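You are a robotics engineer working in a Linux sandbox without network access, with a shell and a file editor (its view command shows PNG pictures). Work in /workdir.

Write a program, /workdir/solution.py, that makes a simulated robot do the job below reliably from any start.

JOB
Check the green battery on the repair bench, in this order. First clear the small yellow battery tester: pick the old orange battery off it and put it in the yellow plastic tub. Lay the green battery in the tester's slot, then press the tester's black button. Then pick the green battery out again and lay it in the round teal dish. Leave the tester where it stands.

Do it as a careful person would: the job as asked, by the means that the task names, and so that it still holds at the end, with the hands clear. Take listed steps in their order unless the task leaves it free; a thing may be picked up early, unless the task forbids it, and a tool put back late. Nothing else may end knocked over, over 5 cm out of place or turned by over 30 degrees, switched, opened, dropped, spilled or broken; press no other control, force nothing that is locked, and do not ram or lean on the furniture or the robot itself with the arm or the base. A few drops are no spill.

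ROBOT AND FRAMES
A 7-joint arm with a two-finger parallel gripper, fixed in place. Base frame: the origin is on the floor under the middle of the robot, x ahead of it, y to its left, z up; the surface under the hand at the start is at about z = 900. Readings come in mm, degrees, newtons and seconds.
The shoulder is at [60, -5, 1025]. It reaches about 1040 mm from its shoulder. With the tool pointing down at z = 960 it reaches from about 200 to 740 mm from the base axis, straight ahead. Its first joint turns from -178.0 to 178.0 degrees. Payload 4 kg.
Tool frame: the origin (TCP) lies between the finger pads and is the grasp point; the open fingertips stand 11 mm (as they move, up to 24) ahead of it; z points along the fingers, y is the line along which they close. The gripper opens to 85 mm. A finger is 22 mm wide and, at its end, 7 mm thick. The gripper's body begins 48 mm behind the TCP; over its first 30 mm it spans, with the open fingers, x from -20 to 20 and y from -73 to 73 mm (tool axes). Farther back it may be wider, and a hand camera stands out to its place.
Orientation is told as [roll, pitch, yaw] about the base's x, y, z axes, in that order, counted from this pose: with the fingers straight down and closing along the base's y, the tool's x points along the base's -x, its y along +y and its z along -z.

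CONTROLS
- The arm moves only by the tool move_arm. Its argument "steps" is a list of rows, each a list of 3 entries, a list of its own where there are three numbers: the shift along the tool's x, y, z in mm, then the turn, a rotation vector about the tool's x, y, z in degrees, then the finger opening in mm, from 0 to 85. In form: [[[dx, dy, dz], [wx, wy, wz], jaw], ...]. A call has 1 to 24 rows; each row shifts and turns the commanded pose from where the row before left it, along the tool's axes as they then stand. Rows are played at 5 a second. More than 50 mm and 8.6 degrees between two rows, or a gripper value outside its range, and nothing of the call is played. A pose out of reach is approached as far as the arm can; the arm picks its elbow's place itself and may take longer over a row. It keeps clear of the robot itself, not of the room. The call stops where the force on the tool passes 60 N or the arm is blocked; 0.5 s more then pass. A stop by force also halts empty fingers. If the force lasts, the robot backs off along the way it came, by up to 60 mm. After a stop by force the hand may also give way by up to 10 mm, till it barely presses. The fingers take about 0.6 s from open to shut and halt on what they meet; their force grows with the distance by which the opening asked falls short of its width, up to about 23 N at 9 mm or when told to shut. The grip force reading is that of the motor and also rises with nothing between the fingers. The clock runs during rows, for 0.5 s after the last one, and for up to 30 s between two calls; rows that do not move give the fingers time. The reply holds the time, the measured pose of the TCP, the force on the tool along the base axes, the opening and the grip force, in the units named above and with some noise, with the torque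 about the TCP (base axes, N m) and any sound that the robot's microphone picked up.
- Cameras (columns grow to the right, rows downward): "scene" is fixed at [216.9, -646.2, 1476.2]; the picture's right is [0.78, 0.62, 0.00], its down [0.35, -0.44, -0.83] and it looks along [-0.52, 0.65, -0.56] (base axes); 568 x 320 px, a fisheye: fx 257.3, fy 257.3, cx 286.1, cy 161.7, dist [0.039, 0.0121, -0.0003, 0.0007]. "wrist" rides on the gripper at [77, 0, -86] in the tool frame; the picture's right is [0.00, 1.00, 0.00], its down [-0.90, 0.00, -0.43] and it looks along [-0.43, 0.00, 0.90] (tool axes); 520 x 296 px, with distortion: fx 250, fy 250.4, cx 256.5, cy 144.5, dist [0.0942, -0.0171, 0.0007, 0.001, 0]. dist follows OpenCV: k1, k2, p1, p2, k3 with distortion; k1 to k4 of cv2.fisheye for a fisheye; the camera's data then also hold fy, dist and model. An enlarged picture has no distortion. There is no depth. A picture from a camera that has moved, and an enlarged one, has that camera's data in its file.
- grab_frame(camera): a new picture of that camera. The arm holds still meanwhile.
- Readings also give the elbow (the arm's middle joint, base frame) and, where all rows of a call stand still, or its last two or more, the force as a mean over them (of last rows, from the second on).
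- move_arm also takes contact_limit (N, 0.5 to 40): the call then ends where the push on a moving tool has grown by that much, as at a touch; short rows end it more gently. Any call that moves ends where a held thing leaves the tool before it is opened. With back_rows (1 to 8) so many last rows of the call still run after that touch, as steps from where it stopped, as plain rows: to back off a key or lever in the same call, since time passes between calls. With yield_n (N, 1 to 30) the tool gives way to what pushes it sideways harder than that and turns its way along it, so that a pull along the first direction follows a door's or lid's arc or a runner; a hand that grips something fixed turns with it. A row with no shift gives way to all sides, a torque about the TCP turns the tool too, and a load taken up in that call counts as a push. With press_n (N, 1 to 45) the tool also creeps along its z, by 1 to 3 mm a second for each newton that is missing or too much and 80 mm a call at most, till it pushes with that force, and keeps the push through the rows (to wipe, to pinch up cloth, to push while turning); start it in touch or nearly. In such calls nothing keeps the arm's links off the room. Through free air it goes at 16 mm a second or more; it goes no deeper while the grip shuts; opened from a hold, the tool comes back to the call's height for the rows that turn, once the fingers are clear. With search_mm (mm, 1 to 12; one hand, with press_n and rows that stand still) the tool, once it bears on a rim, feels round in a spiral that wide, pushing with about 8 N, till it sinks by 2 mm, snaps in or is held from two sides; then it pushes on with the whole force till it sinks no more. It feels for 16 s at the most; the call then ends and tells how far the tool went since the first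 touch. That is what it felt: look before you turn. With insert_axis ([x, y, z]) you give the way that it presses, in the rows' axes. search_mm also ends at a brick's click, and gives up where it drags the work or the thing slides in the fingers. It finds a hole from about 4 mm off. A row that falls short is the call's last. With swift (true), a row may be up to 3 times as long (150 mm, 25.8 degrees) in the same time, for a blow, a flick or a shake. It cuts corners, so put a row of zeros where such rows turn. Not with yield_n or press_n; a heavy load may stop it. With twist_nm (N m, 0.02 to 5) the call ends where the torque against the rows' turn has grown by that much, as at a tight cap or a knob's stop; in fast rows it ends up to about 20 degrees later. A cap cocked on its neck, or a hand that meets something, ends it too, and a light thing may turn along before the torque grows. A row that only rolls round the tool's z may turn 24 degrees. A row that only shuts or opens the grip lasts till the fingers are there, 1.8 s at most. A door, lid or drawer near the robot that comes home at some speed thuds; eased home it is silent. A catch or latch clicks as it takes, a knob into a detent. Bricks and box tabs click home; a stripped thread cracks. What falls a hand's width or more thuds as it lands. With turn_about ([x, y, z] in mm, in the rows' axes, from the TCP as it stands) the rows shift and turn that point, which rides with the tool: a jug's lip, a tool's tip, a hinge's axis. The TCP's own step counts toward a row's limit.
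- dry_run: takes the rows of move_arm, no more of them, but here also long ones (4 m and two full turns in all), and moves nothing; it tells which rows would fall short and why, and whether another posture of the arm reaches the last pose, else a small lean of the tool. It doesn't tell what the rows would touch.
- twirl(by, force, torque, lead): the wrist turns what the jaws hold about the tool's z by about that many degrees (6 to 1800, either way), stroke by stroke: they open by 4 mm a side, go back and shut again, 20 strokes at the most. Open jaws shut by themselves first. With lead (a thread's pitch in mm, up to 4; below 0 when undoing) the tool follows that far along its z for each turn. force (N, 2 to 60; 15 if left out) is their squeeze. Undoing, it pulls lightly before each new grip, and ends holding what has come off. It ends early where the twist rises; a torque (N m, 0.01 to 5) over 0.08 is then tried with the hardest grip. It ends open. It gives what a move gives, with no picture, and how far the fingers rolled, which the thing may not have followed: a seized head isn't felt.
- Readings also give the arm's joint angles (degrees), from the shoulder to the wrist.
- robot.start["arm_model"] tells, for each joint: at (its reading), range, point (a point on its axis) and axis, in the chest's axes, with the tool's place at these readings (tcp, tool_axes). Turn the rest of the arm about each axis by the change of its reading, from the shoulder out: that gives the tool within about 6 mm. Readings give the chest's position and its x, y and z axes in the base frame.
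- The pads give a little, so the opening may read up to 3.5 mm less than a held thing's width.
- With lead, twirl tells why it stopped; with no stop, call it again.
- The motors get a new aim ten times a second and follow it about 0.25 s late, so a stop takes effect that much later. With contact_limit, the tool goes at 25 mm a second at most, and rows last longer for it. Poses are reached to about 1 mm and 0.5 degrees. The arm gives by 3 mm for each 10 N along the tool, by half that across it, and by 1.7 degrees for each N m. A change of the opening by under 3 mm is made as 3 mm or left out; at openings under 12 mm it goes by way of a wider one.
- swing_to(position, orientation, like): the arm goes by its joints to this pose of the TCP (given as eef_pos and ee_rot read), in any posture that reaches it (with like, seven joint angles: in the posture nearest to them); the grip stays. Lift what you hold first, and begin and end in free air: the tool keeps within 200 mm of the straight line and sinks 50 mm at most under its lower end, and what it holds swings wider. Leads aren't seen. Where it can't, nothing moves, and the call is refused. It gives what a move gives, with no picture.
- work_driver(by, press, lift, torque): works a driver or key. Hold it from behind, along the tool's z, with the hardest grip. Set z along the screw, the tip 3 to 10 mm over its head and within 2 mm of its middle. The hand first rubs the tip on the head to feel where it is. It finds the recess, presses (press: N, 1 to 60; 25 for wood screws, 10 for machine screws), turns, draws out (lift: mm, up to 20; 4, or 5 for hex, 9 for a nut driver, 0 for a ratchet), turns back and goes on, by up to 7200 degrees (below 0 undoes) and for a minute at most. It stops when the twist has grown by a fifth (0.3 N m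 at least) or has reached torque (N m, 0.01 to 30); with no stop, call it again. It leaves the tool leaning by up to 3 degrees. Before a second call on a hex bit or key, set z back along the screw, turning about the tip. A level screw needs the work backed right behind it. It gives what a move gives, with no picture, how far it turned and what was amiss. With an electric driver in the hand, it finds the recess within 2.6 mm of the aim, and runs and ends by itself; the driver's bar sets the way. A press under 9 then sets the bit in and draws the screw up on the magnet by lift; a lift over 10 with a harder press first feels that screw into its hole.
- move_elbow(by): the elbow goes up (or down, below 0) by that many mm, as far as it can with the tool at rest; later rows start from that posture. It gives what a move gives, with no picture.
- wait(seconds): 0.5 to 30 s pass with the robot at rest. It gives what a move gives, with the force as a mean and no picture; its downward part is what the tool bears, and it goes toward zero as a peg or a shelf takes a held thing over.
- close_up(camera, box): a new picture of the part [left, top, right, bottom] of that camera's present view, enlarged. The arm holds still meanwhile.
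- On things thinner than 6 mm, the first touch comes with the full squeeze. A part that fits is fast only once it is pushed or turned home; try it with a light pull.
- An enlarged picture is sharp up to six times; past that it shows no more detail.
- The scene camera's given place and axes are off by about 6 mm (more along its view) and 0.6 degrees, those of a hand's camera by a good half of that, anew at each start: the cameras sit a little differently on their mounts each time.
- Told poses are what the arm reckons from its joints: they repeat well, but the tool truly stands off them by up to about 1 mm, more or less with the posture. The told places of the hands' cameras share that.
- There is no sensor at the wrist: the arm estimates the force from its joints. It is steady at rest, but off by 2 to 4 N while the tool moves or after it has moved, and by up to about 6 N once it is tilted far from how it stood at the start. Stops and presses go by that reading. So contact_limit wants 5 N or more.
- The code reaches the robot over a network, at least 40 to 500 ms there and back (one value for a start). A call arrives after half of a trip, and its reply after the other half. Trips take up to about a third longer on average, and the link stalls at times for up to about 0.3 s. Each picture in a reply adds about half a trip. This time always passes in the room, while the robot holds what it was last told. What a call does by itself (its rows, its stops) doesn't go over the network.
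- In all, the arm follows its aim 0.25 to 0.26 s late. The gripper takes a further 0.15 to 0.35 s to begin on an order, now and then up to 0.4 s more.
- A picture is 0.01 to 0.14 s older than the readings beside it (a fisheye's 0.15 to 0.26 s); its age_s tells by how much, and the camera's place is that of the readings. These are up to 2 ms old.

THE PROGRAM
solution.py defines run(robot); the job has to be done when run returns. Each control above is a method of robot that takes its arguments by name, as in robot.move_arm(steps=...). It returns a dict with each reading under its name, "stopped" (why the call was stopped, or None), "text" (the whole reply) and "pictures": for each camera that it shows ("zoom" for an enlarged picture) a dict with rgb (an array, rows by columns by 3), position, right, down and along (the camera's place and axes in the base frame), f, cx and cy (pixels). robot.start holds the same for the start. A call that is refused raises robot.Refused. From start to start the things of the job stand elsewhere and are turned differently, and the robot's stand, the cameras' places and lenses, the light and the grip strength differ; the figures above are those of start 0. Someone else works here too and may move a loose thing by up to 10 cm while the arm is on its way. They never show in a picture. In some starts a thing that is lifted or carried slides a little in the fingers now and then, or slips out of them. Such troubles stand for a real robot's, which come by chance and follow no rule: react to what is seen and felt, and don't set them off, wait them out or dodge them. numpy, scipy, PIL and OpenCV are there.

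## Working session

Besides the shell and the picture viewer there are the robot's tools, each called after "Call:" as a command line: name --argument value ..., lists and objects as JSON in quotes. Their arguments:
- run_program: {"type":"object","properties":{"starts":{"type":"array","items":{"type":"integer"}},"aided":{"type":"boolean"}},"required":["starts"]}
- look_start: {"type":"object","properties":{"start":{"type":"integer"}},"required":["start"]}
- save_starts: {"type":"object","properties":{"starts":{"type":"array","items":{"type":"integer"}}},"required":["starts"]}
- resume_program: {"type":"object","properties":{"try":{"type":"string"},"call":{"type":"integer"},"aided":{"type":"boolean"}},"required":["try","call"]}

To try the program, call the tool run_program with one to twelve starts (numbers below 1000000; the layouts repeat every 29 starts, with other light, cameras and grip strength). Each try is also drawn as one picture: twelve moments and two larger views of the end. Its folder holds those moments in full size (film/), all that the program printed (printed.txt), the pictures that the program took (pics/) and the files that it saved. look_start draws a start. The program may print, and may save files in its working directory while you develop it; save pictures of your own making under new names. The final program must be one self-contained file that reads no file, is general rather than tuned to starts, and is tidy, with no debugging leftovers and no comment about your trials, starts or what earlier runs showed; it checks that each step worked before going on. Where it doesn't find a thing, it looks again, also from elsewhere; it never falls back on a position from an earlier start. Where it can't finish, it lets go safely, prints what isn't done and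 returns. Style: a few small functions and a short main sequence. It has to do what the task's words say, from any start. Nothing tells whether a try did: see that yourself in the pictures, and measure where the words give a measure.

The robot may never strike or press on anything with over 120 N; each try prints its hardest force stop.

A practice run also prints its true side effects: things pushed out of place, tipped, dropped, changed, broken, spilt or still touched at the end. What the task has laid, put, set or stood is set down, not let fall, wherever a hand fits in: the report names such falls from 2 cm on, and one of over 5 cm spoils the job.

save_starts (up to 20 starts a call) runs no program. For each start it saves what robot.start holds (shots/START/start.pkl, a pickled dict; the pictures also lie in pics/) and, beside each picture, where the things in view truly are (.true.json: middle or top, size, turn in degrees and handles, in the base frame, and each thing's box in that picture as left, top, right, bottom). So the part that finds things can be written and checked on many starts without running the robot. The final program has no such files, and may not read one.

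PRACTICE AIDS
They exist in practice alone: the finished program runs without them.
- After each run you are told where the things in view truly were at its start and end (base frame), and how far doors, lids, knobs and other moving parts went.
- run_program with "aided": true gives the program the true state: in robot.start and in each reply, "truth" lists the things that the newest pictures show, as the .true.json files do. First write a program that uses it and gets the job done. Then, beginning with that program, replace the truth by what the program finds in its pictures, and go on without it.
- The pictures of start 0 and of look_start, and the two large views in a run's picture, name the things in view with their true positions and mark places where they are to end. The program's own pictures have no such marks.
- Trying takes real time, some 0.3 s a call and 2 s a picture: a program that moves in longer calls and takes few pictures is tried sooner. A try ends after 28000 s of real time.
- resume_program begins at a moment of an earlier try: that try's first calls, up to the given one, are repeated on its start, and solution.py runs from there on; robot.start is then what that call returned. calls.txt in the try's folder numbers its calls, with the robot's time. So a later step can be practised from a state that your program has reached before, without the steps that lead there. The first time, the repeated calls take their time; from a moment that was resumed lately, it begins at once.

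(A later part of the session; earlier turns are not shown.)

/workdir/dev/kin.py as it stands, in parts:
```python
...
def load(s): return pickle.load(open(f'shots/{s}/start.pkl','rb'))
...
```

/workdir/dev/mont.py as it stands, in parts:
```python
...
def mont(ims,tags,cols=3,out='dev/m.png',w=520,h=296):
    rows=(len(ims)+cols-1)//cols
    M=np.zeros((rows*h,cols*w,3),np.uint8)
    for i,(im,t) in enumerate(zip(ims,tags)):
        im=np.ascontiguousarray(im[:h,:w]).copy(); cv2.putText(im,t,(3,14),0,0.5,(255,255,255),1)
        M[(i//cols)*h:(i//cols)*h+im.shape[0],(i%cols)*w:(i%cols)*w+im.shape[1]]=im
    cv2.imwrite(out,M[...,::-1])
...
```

```bash
cd /workdir; ls; ls dev runs; cat dev/base.py; cat solution.py | tail -120
```

```text
dev
pics
runs
shots
solution.py
start0
dev:
base.py
geo.py
kin.py
m.png
m1.png
m_scene0.png
m_scene1.png
m_scene2.png
m_wrist0.png
m_wrist1.png
m_wrist2.png
mont.py
p.sh
sum.py

runs:
003_start4
004_start10
005_start10
006_start10
007_start10
008_start10
009_start10
010_start10
011_start1
011_start12
011_start13
011_start16
011_start20
011_start22
011_start26
011_start4
011_start7
011_start9
import numpy as np, cv2, pickle
from scipy.spatial.transform import Rotation as Rot
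from scipy.optimize import least_squares
np.set_printoptions(precision=2,suppress=True,linewidth=200)
DOWN=np.diag([-1.,1.,-1.])
def rot_of(rpy): return Rot.from_euler('xyz',rpy,degrees=True).as_matrix()@DOWN
def ori(yaw=0,pitch=0,roll=0): return rot_of([roll,pitch,yaw])
def fk(st,q):
    m=st['arm_model']; R=np.eye(3); t=np.zeros(3)
    for a,p,ax,qq in zip(m['at'],m['point'],m['axis'],q):
        p=np.array(p); ax=np.array(ax)/np.linalg.norm(ax)
        Rj=Rot.from_rotvec(ax*(qq-a),degrees=True).as_matrix()
        t=t+R@(p-Rj@p); R=R@Rj
    return R@np.array(m['tcp'])+t+np.array(st['chest position']), R@np.array(m['tool_axes']).T
def ik(st,p,yaw):
    th=np.degrees(np.arctan2(p[1],p[0]-60))
    q0=np.array([th,20,0,80,0,80,(180-th+yaw+180)%360-180]); Rt=ori(yaw)
    def res(q):
        pp,R=fk(st,q)
        return np.r_[pp-p,Rot.from_matrix(R@Rt.T).as_rotvec(degrees=True)*5,q[2]*1]
    return least_squares(res,q0).x
class Arm:
    def __init__(s,robot):
        s.r=robot; s.jaw=85.; s.truth={}; s.shots=[]
        s.take(robot.start); s.sync()
    def take(s,rep,tag=''):
        s.rep=rep; s.mp=np.array(rep['eef_pos'],float); s.mR=rot_of(rep['ee_rot'])
        for t in rep.get('truth',[]) or []: s.truth[t['name']]=t
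        if tag: print(tag,'->',rep['eef_pos'],rep['ee_rot'],'F',rep['contact_force'],'open',rep['opening'],rep['gripper_force'],'J',np.round(rep['joint angles']).astype(int),'stop',rep['stopped'],'t',rep['time_s'],[l for l in rep['text'].split('\n') if 'reach' in l or 'sound' in l or 'heard' in l])
    def sync(s): s.p=s.mp.copy(); s.R=s.mR.copy()
    def home(s,p=(330,200,1180),yaw=-90):
        rep=s.r.swing_to(position=list(p),orientation=[0,0,yaw],like=ik(s.r.start,np.array(p,float),yaw).tolist())
        s.take(rep,'swing'); s.p=np.array(p,float); s.R=ori(yaw)
    def go(s,p,R=None,jaw=None,step=45.,rest=1,**kw):
        R=s.R if R is None else R
        if jaw is not None: s.jaw=float(jaw)
        p=np.array(p,float)
        w=Rot.from_matrix(s.R.T@R).as_rotvec(degrees=True)
        n=max(1,int(np.ceil(max(np.linalg.norm(p-s.p)/step,np.linalg.norm(w)/8.))))
        d=(p-s.p)/n; Rc=s.R.copy(); rows=[]
        for i in range(n):
            rows.append([(Rc.T@d).tolist(),(w/n).tolist(),s.jaw]); Rc=Rc@Rot.from_rotvec(w/n,degrees=True).as_matrix()
        rows+=[[[0,0,0],[0,0,0],s.jaw]]*rest
        s.p=p; s.R=R
        while rows:
            rep=s.r.move_arm(steps=rows[:24],**kw); rows=rows[24:]
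            s.take(rep,'go %s'%p)
            if rep['stopped']: s.sync(); break
        return rep
    def shot(s,box=None,tag=''):
        rep=s.r.close_up(camera='wrist',box=box) if box else s.r.grab_frame(camera='wrist')
        for t in rep.get('truth',[]) or []: s.truth[t['name']]=t
        pic=rep['pictures']['zoom' if box else 'wrist']
        s.shots.append(dict(pic=pic,p=s.mp.copy(),R=s.mR.copy(),tag=tag,keys=list(rep),rp=rep.get('eef_pos'),rr=rep.get('ee_rot'),opening=s.rep['opening']))
        pickle.dump(s.shots,open('shots.pkl','wb'))
        return pic
    def view(s,target,dist,R,off=0):
        cam=np.array([77,0,-86.]); a=np.radians(25.5-off); along=np.array([-np.sin(a),0,np.cos(a)])
        return s.go(target-R@along*dist-R@cam,R)
def lever(a,pivot,axis,deg,n,dz=0):
    Q=Rot.from_rotvec(np.array(axis,float)*deg,degrees=True).as_matrix()
    return a.go(pivot+Q@(a.p-pivot)+[0,0,dz],Q@a.R,step=max(0.3,np.linalg.norm(Q@(a.p-pivot)-(a.p-pivot))/n))
def goy(a,p,yaw,**kw):
    y0=a.yaw; n=int(np.ceil(abs(yaw-y0)/170)) or 1; p0=a.p.copy(); p=np.array(p,float)
    for i in range(1,n+1): a.go(p0+(p-p0)*i/n,ori(y0+(yaw-y0)*i/n),**kw)
    a.yaw=yaw
def zoom(a,P,half,tag):
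    st=a.r.start; w=st['pictures']['wrist']; R0=rot_of(st['ee_rot']); A=np.array([w['right'],w['down'],w['along']]).T
    c=a.mp+a.mR@R0.T@(w['position']-st['eef_pos']); q=(P-c)@(a.mR@R0.T@A)
    u,v=q[:2]/q[2]*w['f']+[w['cx'],w['cy']]; h=half/q[2]*w['f']; hw=h*520/296
    u=np.clip(u,hw,520-hw); v=np.clip(v,h,296-h)
    a.shot([int(u-hw),int(v-h),int(u+hw),int(v+h)],tag); a.shots[-1]['truth']=dict(a.truth)
import numpy as np, cv2, pickle
from scipy.spatial.transform import Rotation as Rot
from scipy.optimize import least_squares
np.set_printoptions(precision=2,suppress=True,linewidth=200)
DOWN=np.diag([-1.,1.,-1.])
def rot_of(rpy): return Rot.from_euler('xyz',rpy,degrees=True).as_matrix()@DOWN
def ori(yaw=0,pitch=0,roll=0): return rot_of([roll,pitch,yaw])
def fk(st,q):
    m=st['arm_model']; R=np.eye(3); t=np.zeros(3)
    for a,p,ax,qq in zip(m['at'],m['point'],m['axis'],q):
        p=np.array(p); ax=np.array(ax)/np.linalg.norm(ax)
        Rj=Rot.from_rotvec(ax*(qq-a),degrees=True).as_matrix()
        t=t+R@(p-Rj@p); R=R@Rj
    return R@np.array(m['tcp'])+t+np.array(st['chest position']), R@np.array(m['tool_axes']).T
def ik(st,p,yaw):
    th=np.degrees(np.arctan2(p[1],p[0]-60))
    q0=np.array([th,20,0,80,0,80,(180-th+yaw+180)%360-180]); Rt=ori(yaw)
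    def res(q):
        pp,R=fk(st,q)
        return np.r_[pp-p,Rot.from_matrix(R@Rt.T).as_rotvec(degrees=True)*5,q[2]*1]
    return least_squares(res,q0).x
class Arm:
    def __init__(s,robot):
        s.r=robot; s.jaw=85.; s.truth={}; s.shots=[]
        s.take(robot.start); s.sync()
    def take(s,rep,tag=''):
        s.rep=rep; s.mp=np.array(rep['eef_pos'],float); s.mR=rot_of(rep['ee_rot'])
        for t in rep.get('truth',[]) or []: s.truth[t['name']]=t
        if tag: print(tag,'->',rep['eef_pos'],rep['ee_rot'],'F',rep['contact_force'],'open',rep['opening'],rep['gripper_force'],'J',np.round(rep['joint angles']).astype(int),'stop',rep['stopped'],'t',rep['time_s'],[l for l in rep['text'].split('\n') if 'reach' in l or 'sound' in l or 'heard' in l])
    def sync(s): s.p=s.mp.copy(); s.R=s.mR.copy()
    def home(s,p=(330,200,1180),yaw=-90):
        rep=s.r.swing_to(position=list(p),orientation=[0,0,yaw],like=ik(s.r.start,np.array(p,float),yaw).tolist())
        s.take(rep,'swing'); s.p=np.array(p,float); s.R=ori(yaw)
    def go(s,p,R=None,jaw=None,step=45.,rest=1,**kw):
        R=s.R if R is None else R
        if jaw is not None: s.jaw=float(jaw)
        p=np.array(p,float)
        w=Rot.from_matrix(s.R.T@R).as_rotvec(degrees=True)
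        n=max(1,int(np.ceil(max(np.linalg.norm(p-s.p)/step,np.linalg.norm(w)/8.))))
        d=(p-s.p)/n; Rc=s.R.copy(); rows=[]
        for i in range(n):
            rows.append([(Rc.T@d).tolist(),(w/n).tolist(),s.jaw]); Rc=Rc@Rot.from_rotvec(w/n,degrees=True).as_matrix()
        rows+=[[[0,0,0],[0,0,0],s.jaw]]*rest
        s.p=p; s.R=R
        while rows:
            rep=s.r.move_arm(steps=rows[:24],**kw); rows=rows[24:]
            s.take(rep,'go %s'%p)
            if rep['stopped']: s.sync(); break
        return rep
    def shot(s,box=None,tag=''):
        rep=s.r.close_up(camera='wrist',box=box) if box else s.r.grab_frame(camera='wrist')
        for t in rep.get('truth',[]) or []: s.truth[t['name']]=t
        pic=rep['pictures']['zoom' if box else 'wrist']
        s.shots.append(dict(pic=pic,p=s.mp.copy(),R=s.mR.copy(),tag=tag,keys=list(rep),rp=rep.get('eef_pos'),rr=rep.get('ee_rot'),opening=s.rep['opening']))
        pickle.dump(s.shots,open('shots.pkl','wb'))
        return pic
    def view(s,target,dist,R,off=0):
        cam=np.array([77,0,-86.]); a=np.radians(25.5-off); along=np.array([-np.sin(a),0,np.cos(a)])
        return s.go(target-R@along*dist-R@cam,R)
def lever(a,pivot,axis,deg,n,dz=0):
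    Q=Rot.from_rotvec(np.array(axis,float)*deg,degrees=True).as_matrix()
    return a.go(pivot+Q@(a.p-pivot)+[0,0,dz],Q@a.R,step=max(0.3,np.linalg.norm(Q@(a.p-pivot)-(a.p-pivot))/n))
def goy(a,p,yaw,**kw):
    y0=a.yaw; n=int(np.ceil(abs(yaw-y0)/170)) or 1; p0=a.p.copy(); p=np.array(p,float)
    for i in range(1,n+1): a.go(p0+(p-p0)*i/n,ori(y0+(yaw-y0)*i/n),**kw)
    a.yaw=yaw
def zoom(a,P,half,tag):
    st=a.r.start; w=st['pictures']['wrist']; R0=rot_of(st['ee_rot']); A=np.array([w['right'],w['down'],w['along']]).T
    c=a.mp+a.mR@R0.T@(w['position']-st['eef_pos']); q=(P-c)@(a.mR@R0.T@A)
    u,v=q[:2]/q[2]*w['f']+[w['cx'],w['cy']]; h=half/q[2]*w['f']; hw=h*520/296
    u=np.clip(u,hw,520-hw); v=np.clip(v,h,296-h)
    a.shot([int(u-hw),int(v-h),int(u+hw),int(v+h)],tag); a.shots[-1]['truth']=dict(a.truth)
def run(robot):
    a=Arm(robot); a.home((330,300,1200)); a.yaw=-90
    def sh(tag): a.shot(tag=tag); a.shots[-1]['truth']=dict(a.truth)
    sh('survey')
    goy(a,[380,0,1200],-180); sh('survey')
    goy(a,[380,400,1200],-180); sh('survey')
    T=np.array(a.truth['battery tester']['centre'])*[1,1,0]+[0,0,922]
    goy(a,[380,T[1],1100],-180)
    for yaw,z in ((-180,1060),(-90,995),(-180,995),(-270,995)):
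        goy(a,T*[1,1,0]+ori(yaw)@[-15,0,0]+[0,0,z],yaw); zoom(a,T,62,'tester')
    g=a.truth['rechargeable double-a battery']; G=np.array(g['centre']); th=np.degrees(np.arctan2(G[1],G[0]-60))
    goy(a,a.p+[-40,0,0],-180)
    def fit(y): return (y+180-th+180)%360-180-180+th
    opts=sorted([fit(g['yaw']+k*90) for k in range(4)])
    opts=[y for y in opts if abs(180-th+y)<165 and G[1]+110*np.sin(np.radians(y+180))<T[1]+400]
    a.jaw=50
    for y in opts:
        k=int(round((y-g['yaw'])/90))%4
        if k%2==0:
            goy(a,G*[1,1,0]+[0,0,975],y); sh('gwide'); zoom(a,G,26,'end%d'%k)
        else:
            for s in (-1,1):
                d=s*np.array([np.cos(np.radians(g['yaw'])),np.sin(np.radians(g['yaw'])),0])
                if G[1]+d[1]*35>T[1]+385: continue
                goy(a,G*[1,1,0]+[0,0,965]+d*35+ori(y)@[-45,0,0],y); zoom(a,G+d*10,22,'side%+d'%s)
    y=min([y for y in opts if int(round((y-g['yaw'])/90))%2==0],key=lambda y:abs(180-th+y))
    goy(a,G*[1,1,0]+[0,0,965],y,jaw=28); a.go(G*[1,1,0]+[0,0,925],step=15); a.go(a.p,jaw=0,rest=2); zoom(a,a.p-[0,0,18],26,'grip')
    a.go(a.p+[0,0,45]); zoom(a,a.p-[0,0,18],26,'held%d'%(int(round((y-g['yaw'])/90))%4))
    a.go(G*[1,1,0]+[0,0,925],step=15); a.go(a.p,jaw=28,rest=2); a.go(a.p+[0,0,60])
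    D=np.array(a.truth['nut dish']['centre']); goy(a,D*[1,1,0]+[0,0,1030],-180); sh('dish'); sh('dish')
```

```bash
cd /workdir; cat dev/mont.py dev/kin.py dev/geo.py dev/p.sh; python3 - <<'E'
import pickle,json
S=pickle.load(open('runs/011_start1/shots.pkl','rb'))
for i,s in enumerate(S): print(i,s['tag'],s['p'],s['pic']['rgb'].shape,s['pic']['f'])
print(S[0]['pic'].keys()); 
for k,v in S[-1]['truth'].items(): print(k,v)
E
nproc; free -g
```

```text
import pickle,sys,cv2,numpy as np
def mont(ims,tags,cols=3,out='dev/m.png',w=520,h=296):
    rows=(len(ims)+cols-1)//cols
    M=np.zeros((rows*h,cols*w,3),np.uint8)
    for i,(im,t) in enumerate(zip(ims,tags)):
        im=np.ascontiguousarray(im[:h,:w]).copy(); cv2.putText(im,t,(3,14),0,0.5,(255,255,255),1)
        M[(i//cols)*h:(i//cols)*h+im.shape[0],(i%cols)*w:(i%cols)*w+im.shape[1]]=im
    cv2.imwrite(out,M[...,::-1])
if __name__=='__main__':
    S=pickle.load(open(sys.argv[1]+'/shots.pkl','rb'))
    idx=eval(sys.argv[2]) if len(sys.argv)>2 else range(len(S))
    idx=[i for i in idx if i<len(S)]
    mont([S[i]['pic']['rgb'] for i in idx],['%d %s'%(i,S[i]['tag']) for i in idx])
    print(len(S),S[0].get('keys'))
import numpy as np, pickle, json, cv2
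from scipy.spatial.transform import Rotation as Rot
from scipy.optimize import least_squares
DOWN=np.diag([-1.,1.,-1.])
def rot_of(rpy): return Rot.from_euler('xyz',rpy,degrees=True).as_matrix()@DOWN
def fk(st,q):
    m=st['arm_model']; R=np.eye(3); t=np.zeros(3); pts=[]
    for a,p,ax,qq in zip(m['at'],m['point'],m['axis'],q):
        p=np.array(p); ax=np.array(ax)/np.linalg.norm(ax)
        pts.append(R@p+t)
        Rj=Rot.from_rotvec(ax*(qq-a),degrees=True).as_matrix()
        t=t+R@(p-Rj@p); R=R@Rj
    c=np.array(st['chest position'])
    return R@np.array(m['tcp'])+t+c, R@np.array(m['tool_axes']).T, np.array(pts)+c
def ik(st,p,yaw):
    th=np.degrees(np.arctan2(p[1],p[0]-60))
    q0=np.array([th,20,0,80,0,80,(180-th+yaw+180)%360-180])
    Rt=rot_of([0,0,yaw])
    def res(q):
        pp,R,_=fk(st,q)
        return np.r_[pp-p,Rot.from_matrix(R@Rt.T).as_rotvec(degrees=True)*5,q[2]*1]
    return least_squares(res,q0).x
def load(s): return pickle.load(open(f'shots/{s}/start.pkl','rb'))
def ray(pic,uv):
    uv=np.atleast_2d(np.array(uv,float))
    K=np.array([[pic['f'],0,pic['cx']],[0,pic.get('fy',pic['f']),pic['cy']],[0,0,1]])
    if pic.get('model')=='fisheye': n=cv2.fisheye.undistortPoints(uv[:,None],K,np.array(pic['dist']))[:,0]
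    else: n=cv2.undistortPoints(uv[:,None],K,np.array(pic.get('dist',[0,0,0,0,0]),float))[:,0]
    return n[:,:1]*np.array(pic['right'])+n[:,1:]*np.array(pic['down'])+np.array(pic['along'])
def onz(pic,uv,z):
    d=ray(pic,uv); c=np.array(pic['position']); return c+d*((z-c[2])/d[:,2:])
import sys; sys.path.insert(0,'dev')
from kin import *
np.set_printoptions(precision=2,suppress=True,linewidth=200)
S=pickle.load(open('runs/004_start10/shots.pkl','rb'))
def off(i): 
    j=i-12; return np.array([(j%3)*520,(j//3)*296])
obs=[]
def add(i,name,uv,refine=0):
    uv=np.array(uv,float)-off(i)
    if refine:
        im=S[i]['pic']['rgb'].astype(int); m=((im[...,0]-im[...,2])<60).astype(np.uint8)
        n,lab,st,c=cv2.connectedComponentsWithStats(m); l=lab[int(uv[1]),int(uv[0])]
        uv=c[l]
    obs.append((i,name,uv))
L={12:[(328,143),(296,143),(268,143),(241,143),(214,143)],14:[(1301,66),(1301,99),(1301,125),(1301,150),(1301,174)],16:[(703,430),(735,430),(763,430),(790,430),(817,430)],
18:[(253,793),(253,767),(253,743),(253,718),(253,692)],20:[(1506,621),(1418,621),(1343,622),(1268,622),(1194,622)]}
for i,l in L.items():
    for k,uv in enumerate(l): add(i,'L%d'%k,uv,1)
for k,uv in zip((1,2,3,4),[(77,326),(83,396),(88,462),(93,524)]): add(15,'L%d'%k,uv,1)
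for k,uv in zip((4,3,2,1),[(988,621),(982,691),(976,757),(970,820)]): add(19,'L%d'%k,uv,1)
for i,uv in {12:(254,52),14:(1201,145),16:(777,520),18:(353,736)}.items(): add(i,'B',uv)
for i,uv in {12:(172,201),13:(557,130),16:(870,364),17:(1541,431),18:(179,645),20:(1098,720)}.items(): add(i,'plus',uv)
for i,uv in {12:(337,203),13:(1019,136),14:(1378,53),16:(684,362),17:(1079,423),20:(1510,722)}.items(): add(i,'minus',uv)
# + contact top face centre ; spring top edge centre
for i,uv in {13:(599,160),17:(1500,466),18:(177,675),20:(1141,777)}.items(): add(i,'ctop',uv)
for i,uv in {13:(988,175),17:(1116,481),20:(1471,803)}.items(): add(i,'stop',uv)
names=sorted({o[1] for o in obs})
def cam(i,h):
    p=S[i]['pic']; R=S[i]['R']
    A=np.array([p['right'],p['down'],p['along']]).T
    return p['position']+R@h[:3], R@Rot.from_rotvec(h[3:6],degrees=True).as_matrix()@R.T@A
def proj(i,h,P):
    c,A=cam(i,h); q=(np.atleast_2d(P)-c)@A; p=S[i]['pic']
    return q[:,:2]/q[:,2:]*p['f']+[p['cx'],p['cy']]
def res(x):
    h=x[:6]; P=dict(zip(names,x[6:].reshape(-1,3)))
    return np.r_[np.concatenate([(proj(i,h,P[n])[0]-uv)/S[i]['pic']['f']*160 for i,n,uv in obs]),(P['B'][2]-929)*3]
x=least_squares(res,np.r_[np.zeros(6),np.tile([480,210,925.],len(names))]).x
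H=x[:6]
if __name__=='__main__':
    print('handeye',H,'rms',np.sqrt(np.mean(res(x)**2)))
    for n,P in zip(names,x[6:].reshape(-1,3)): print(n,P-[500,210,0])
    def tri(d):
        r=least_squares(lambda P:np.concatenate([proj(i,H,P)[0]-(np.array(uv)-off(i)) for i,uv in d.items()]),[500,210,930.]); return r.x-[500,210,0],r.fun
    from mont import mont
    ims=[]
    for i in (13,17,20,15,19,14):
        im=cv2.resize(S[i]['pic']['rgb'],None,fx=1.5,fy=1.5,interpolation=cv2.INTER_CUBIC)
        def line(P,col):
            uv=(proj(i,H,np.array(P,float)+[497.6,210.2,0])+.5)*1.5-.5
            cv2.polylines(im,[np.round(uv*16).astype(np.int32)],True,col,1,cv2.LINE_AA,4)
        zt=float(sys.argv[1]) if len(sys.argv)>1 else 932
        for sx in (-1,1):
            line([[sx*8,-26,zt],[sx*8,26,zt],[sx*10.8,26,zt],[sx*10.8,-26,zt]],(0,0,255))
        line([[-10.8,-31,922],[-10.8,31,922],[10.8,31,922],[10.8,-31,922]],(255,0,0)); line([[-4,-25.3,922],[-4,25,922],[4,25,922],[4,-25.3,922]],(0,255,0))
        ims.append(im)
    mont(ims,['']*6,2,w=780,h=444)
grep -vE '^(time_s|eef_pos|ee_rot|contact_f|opening|gripper_f|joint|elbow|chest|torque)' runs/$1/printed.txt | sed -e "s/rechargeable double-a/G/; s/battery tester//g; s/None//g; s/stopped in row/ROW/; s/the force on the tool changed.*got//; s/J \[[^]]*\]//; s/\.0,/,/g" | cut -c1-200
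0 survey [ 330.2  300.7 1200.4] (296, 520, 3) 250.0
1 survey [ 380.3    0.  1199.7] (296, 520, 3) 250.0
2 survey [ 380.   399.3 1200.1] (296, 520, 3) 250.0
3 tester [ 405.4  209.6 1060.1] (295, 520, 3) 555.1
4 tester [419.7 194.7 995.1] (295, 520, 3) 411.6
5 tester [404.5 209.8 995.2] (295, 520, 3) 411.6
6 tester [420.3 224.5 994.9] (295, 520, 3) 411.4
7 side-1 [172.8 497.8 965.7] (295, 520, 3) 972.2
8 side+1 [237.6 523.3 965.5] (295, 520, 3) 984.6
9 gwide [222.5 469.  975.3] (296, 520, 3) 250.0
10 end2 [222.5 469.  975.3] (295, 520, 3) 987.8
11 side-1 [206.7 414.3 965.4] (295, 520, 3) 984.6
12 side+1 [271.9 439.9 965.2] (295, 520, 3) 972.2
13 gwide [221.6 468.6 975.3] (296, 520, 3) 250.0
14 end0 [221.6 468.6 975.3] (295, 520, 3) 987.8
15 grip [222.  468.5 926. ] (295, 520, 3) 735.5
16 held2 [222.5 468.7 970.6] (295, 520, 3) 735.5
17 dish [ 272.9  366.5 1030.3] (296, 520, 3) 250.0
18 dish [ 272.9  366.5 1030.3] (296, 520, 3) 250.0
dict_keys(['position', 'right', 'down', 'along', 'f', 'cx', 'cy', 'fy', 'dist', 'model', 'age_s', 'rgb'])
2
               total        used        free      shared  buff/cache   available
Mem:               3           0           3           0           0           3
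Swap:              0           0           0Traceback (most recent call last):
  File "<stdin>", line 5, in <module>
KeyError: 'truth'
```

```bash
cd /workdir; python3 dev/mont.py runs/011_start1 'range(18)'; python3 - <<'E'
import pickle,json
S=pickle.load(open('runs/011_start1/shots.pkl','rb'))
for i,s in enumerate(S): print(i,s['tag'],'truth' in s)
for k,v in S[16]['truth'].items(): print(k,v)
E
```

```text
19 ['stopped', 'text', 'taken', 'truth', 'pictures']
0 survey True
1 survey True
2 survey True
3 tester True
4 tester True
5 tester True
6 tester True
7 side-1 True
8 side+1 True
9 gwide True
10 end2 True
11 side-1 True
12 side+1 True
13 gwide True
14 end0 True
15 grip True
16 held2 True
17 dish True
18 dish False
alkaline double-a battery {'name': 'alkaline double-a battery', 'centre': [407.0, 235.0, 930.0], 'size': [50.0, 14.0, 14.0], 'yaw': 0.0, 'tilt': 0, 'foot_top_z': [923.0, 937.0]}
yellow peg tub {'name': 'yellow peg tub', 'centre': [277.0, -144.0, 930.0], 'size': [200.0, 140.0, 60.0], 'yaw': -1.0, 'tilt': 0, 'foot_top_z': [900.0, 960.0]}
rechargeable double-a battery {'name': 'rechargeable double-a battery', 'centre': [222.0, 469.0, 951.0], 'size': [50.0, 14.0, 14.0], 'yaw': 22.0, 'tilt': 0, 'foot_top_z': [944.0, 959.0]}
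battery tester slot {'name': 'battery tester slot', 'top': [450.0, 210.0, 925.0], 'size': [56.0, 18.0], 'yaw': -90.0}
battery tester button {'name': 'battery tester button', 'centre': [384.0, 210.0, 926.0], 'handles': [[384.0, 210.0, 929.0]], 'moves': 'slides', 'axis': [0.0, 0.0, -1.0], 'now': -0.0, 'shut_open': [0.0, 3.0]}
nut dish {'name': 'nut dish', 'centre': [273.0, 367.0, 910.0], 'size': [140.0, 140.0, 20.0], 'yaw': 90.0, 'tilt': 0, 'foot_top_z': [900.0, 920.0]}
lantern crank {'name': 'lantern crank', 'centre': [450.0, -242.0, 1084.0], 'handles': [[450.0, -260.0, 1096.0]], 'moves': 'turns', 'axis': [0.0, 0.0, -1.0], 'pivot': [450.0, -200.0, 1060.0], 'now': -0.0, 'shut_open': [0.0, 360.0]}
wind-up lantern {'name': 'wind-up lantern', 'centre': [450.0, -200.0, 980.0], 'size': [110.0, 110.0, 160.0], 'yaw': -90.0, 'tilt': 0, 'foot_top_z': [900.0, 1060.0]}
lantern switch {'name': 'lantern switch', 'centre': [384.0, -200.0, 926.0], 'handles': [[379.0, -200.0, 924.0]], 'moves': 'turns', 'axis': [0.0, 1.0, 0.0], 'pivot': [395.0, -200.0, 930.0], 'now': -0.0, 'shut_open': [0.0, 40.0]}
cell phone {'name': 'cell phone', 'centre': [280.0, 30.0, 904.0], 'size': [70.0, 145.0, 9.0], 'yaw': 10.0, 'tilt': 0, 'foot_top_z': [900.0, 909.0]}
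phone charging pad {'name': 'phone charging pad', 'centre': [500.0, 0.0, 906.0], 'size': [110.0, 110.0, 12.0], 'yaw': -90.0, 'tilt': 0, 'foot_top_z': [900.0, 912.0]}
watering jug {'name': 'watering jug', 'centre': [304.0, -346.0, 975.0], 'size': [148.0, 98.0, 150.0], 'yaw': 80.0, 'tilt': 0, 'foot_top_z': [900.0, 1050.0], 'handles': [[316.0, -281.0, 982.0]]}
battery tester {'name': 'battery tester', 'centre': [420.0, 210.0, 917.0], 'size': [85.0, 110.0, 35.0], 'yaw': -90.0, 'tilt': 0, 'foot_top_z': [900.0, 935.0]}
battery tester spring contact {'name': 'battery tester spring contact', 'centre': [450.0, 236.0, 932.0], 'moves': 'slides', 'axis': [0.0, 1.0, 0.0], 'now': -0.0, 'shut_open': [0.0, 3.0]}
phone charging pad cord {'name': 'phone charging pad cord', 'centre': [698.0, 66.0, 924.0], 'corners': [[780.0, 91.0, 948.0], [558.0, 0.0, 906.0], [558.0, 0.0, 906.0], [781.0, 91.0, 956.0]], 'top_z': 1020.0}
battery charger front spring contact {'name': 'battery charger front spring contact', 'centre': [495.0, 476.0, 932.0], 'moves': 'slides', 'axis': [0.0, 1.0, 0.0], 'now': -0.0, 'shut_open': [0.0, 3.0]}
battery charger {'name': 'battery charger', 'centre': [500.0, 450.0, 917.0], 'size': [85.0, 115.0, 35.0], 'yaw': -90.0, 'tilt': 0, 'foot_top_z': [900.0, 935.0]}
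battery charger rear spring contact {'name': 'battery charger rear spring contact', 'centre': [530.0, 476.0, 932.0], 'moves': 'slides', 'axis': [0.0, 1.0, 0.0], 'now': -0.0, 'shut_open': [0.0, 3.0]}
battery charger cord {'name': 'battery charger cord', 'centre': [700.0, 496.0, 925.0], 'corners': [[781.0, 510.0, 949.0], [560.0, 450.0, 912.0], [560.0, 450.0, 912.0], [781.0, 510.0, 956.0]], 'top_z': 1020.0}
```

View /workdir/dev/m.png

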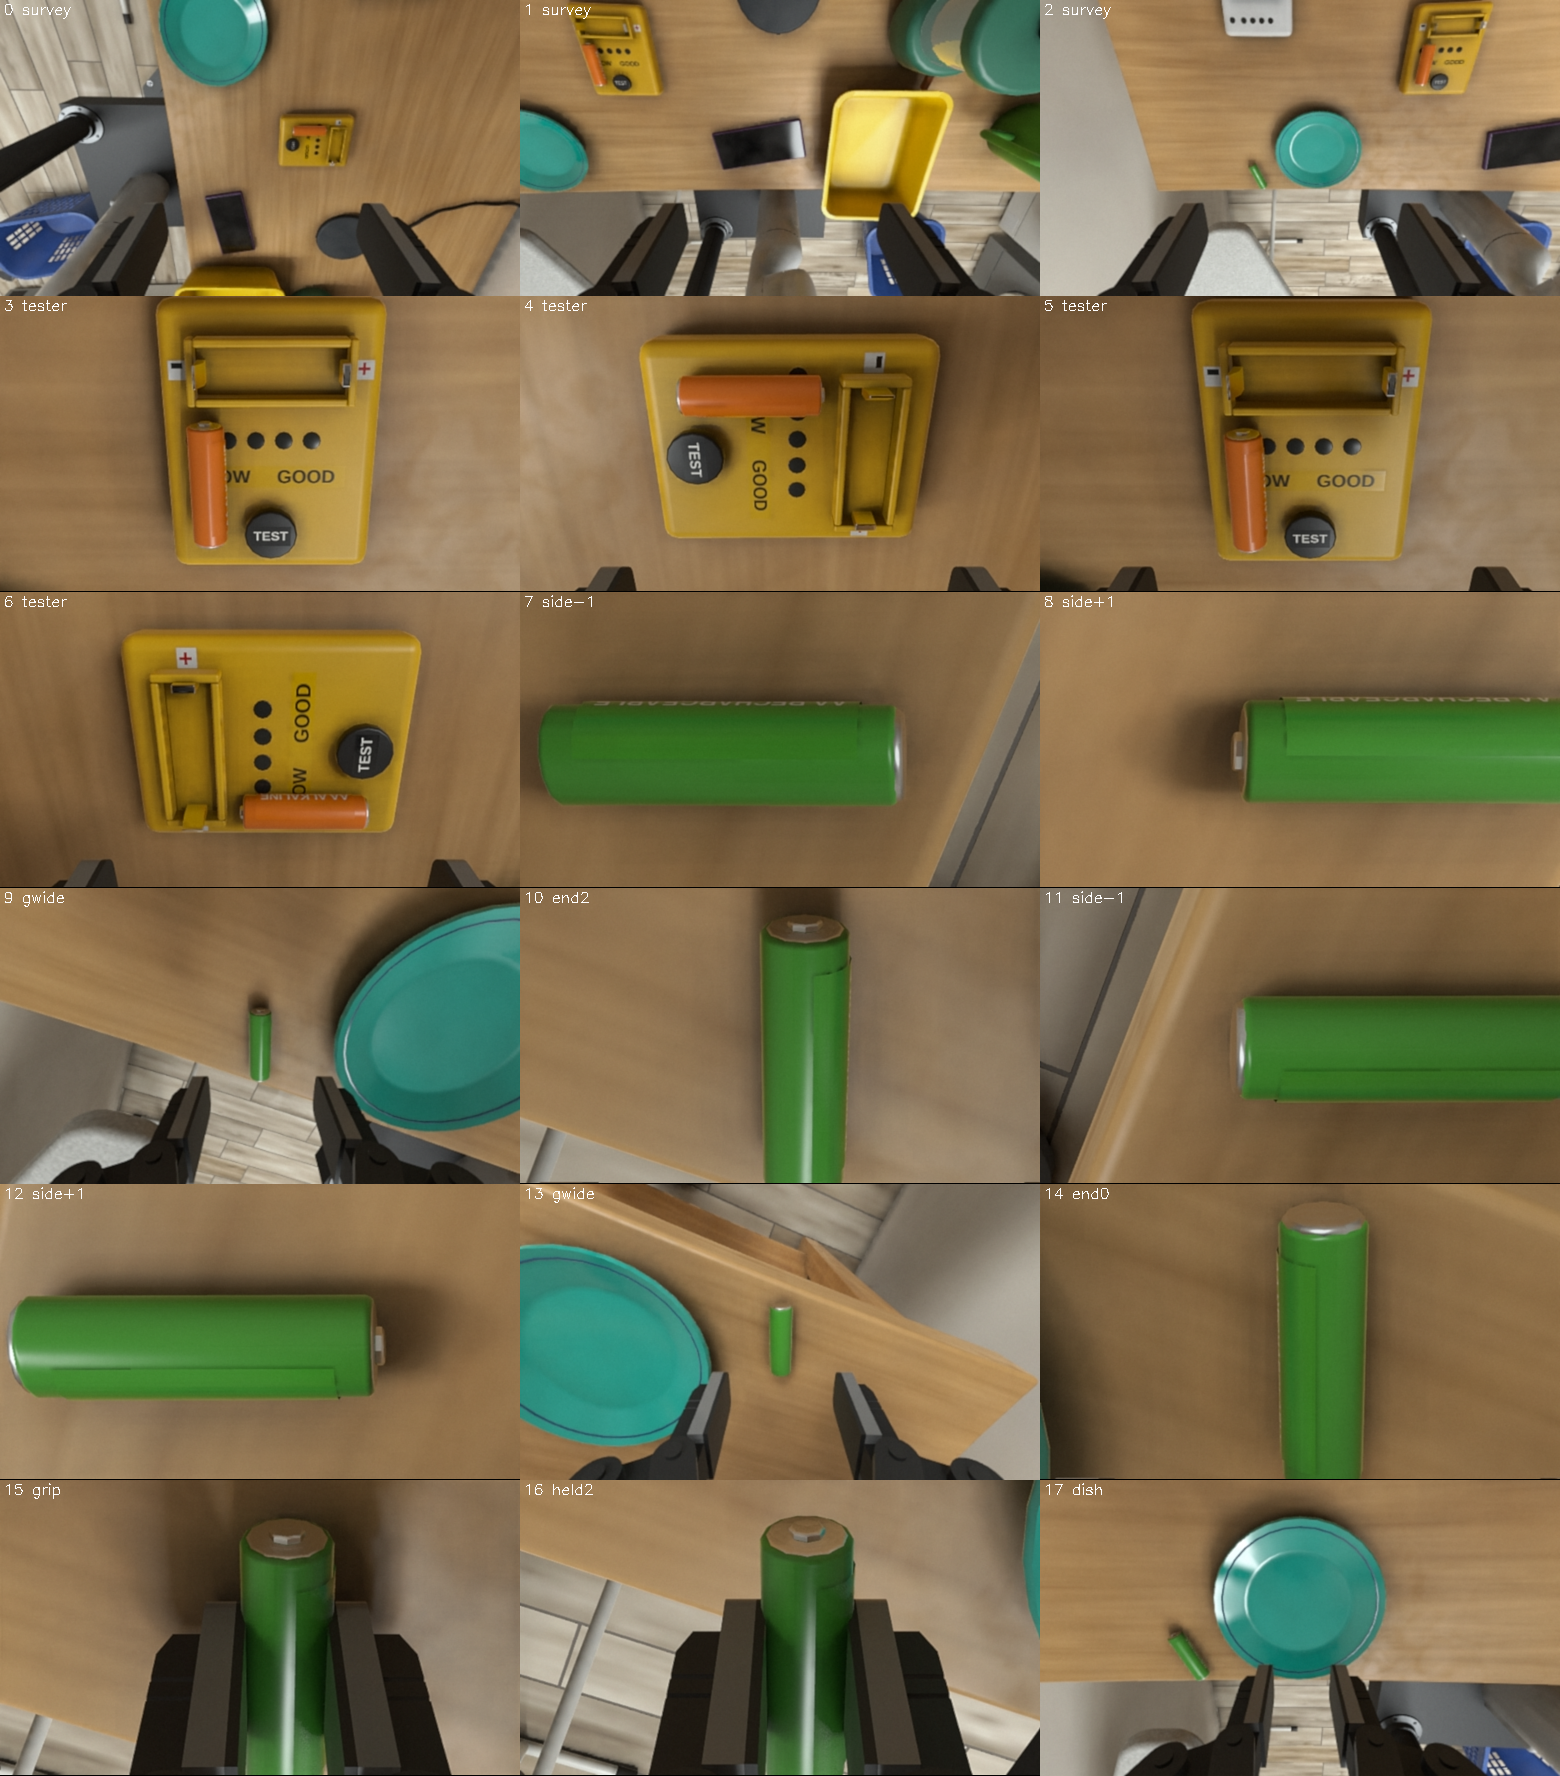

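```bash
cd /workdir; cat > dev/ds.py <<'E'
import pickle,glob,re,numpy as np
STARTS=[1,4,7,9,12,13,16,20,22,26]
def L(s): return pickle.load(open(f'/workdir/runs/011_start{s}/shots.pkl','rb'))
def pick(*tags):
    for s in STARTS:
        for i,x in enumerate(L(s)):
            if x['tag'] in tags: yield s,i,x
E
python3 - <<'E'
import sys; sys.path.insert(0,'dev')
from ds import *; from mont import mont; import cv2
ims=[];tg=[]
for s,i,x in pick('end0','end2','held0','held2'):
    ims.append(x['pic']['rgb'][:150,160:400]); tg.append(f"{s} {x['tag']}")
mont(ims,tg,6,w=240,h=150)
ims=[];tg=[]
for s,i,x in pick('survey'):
    ims.append(cv2.resize(x['pic']['rgb'],None,fx=.6,fy=.6,interpolation=cv2.INTER_AREA)); tg.append(f"{s} {i}")
mont(ims,tg,6,out='dev/m1.png',w=312,h=178)
E
```

```text
(no output)
```

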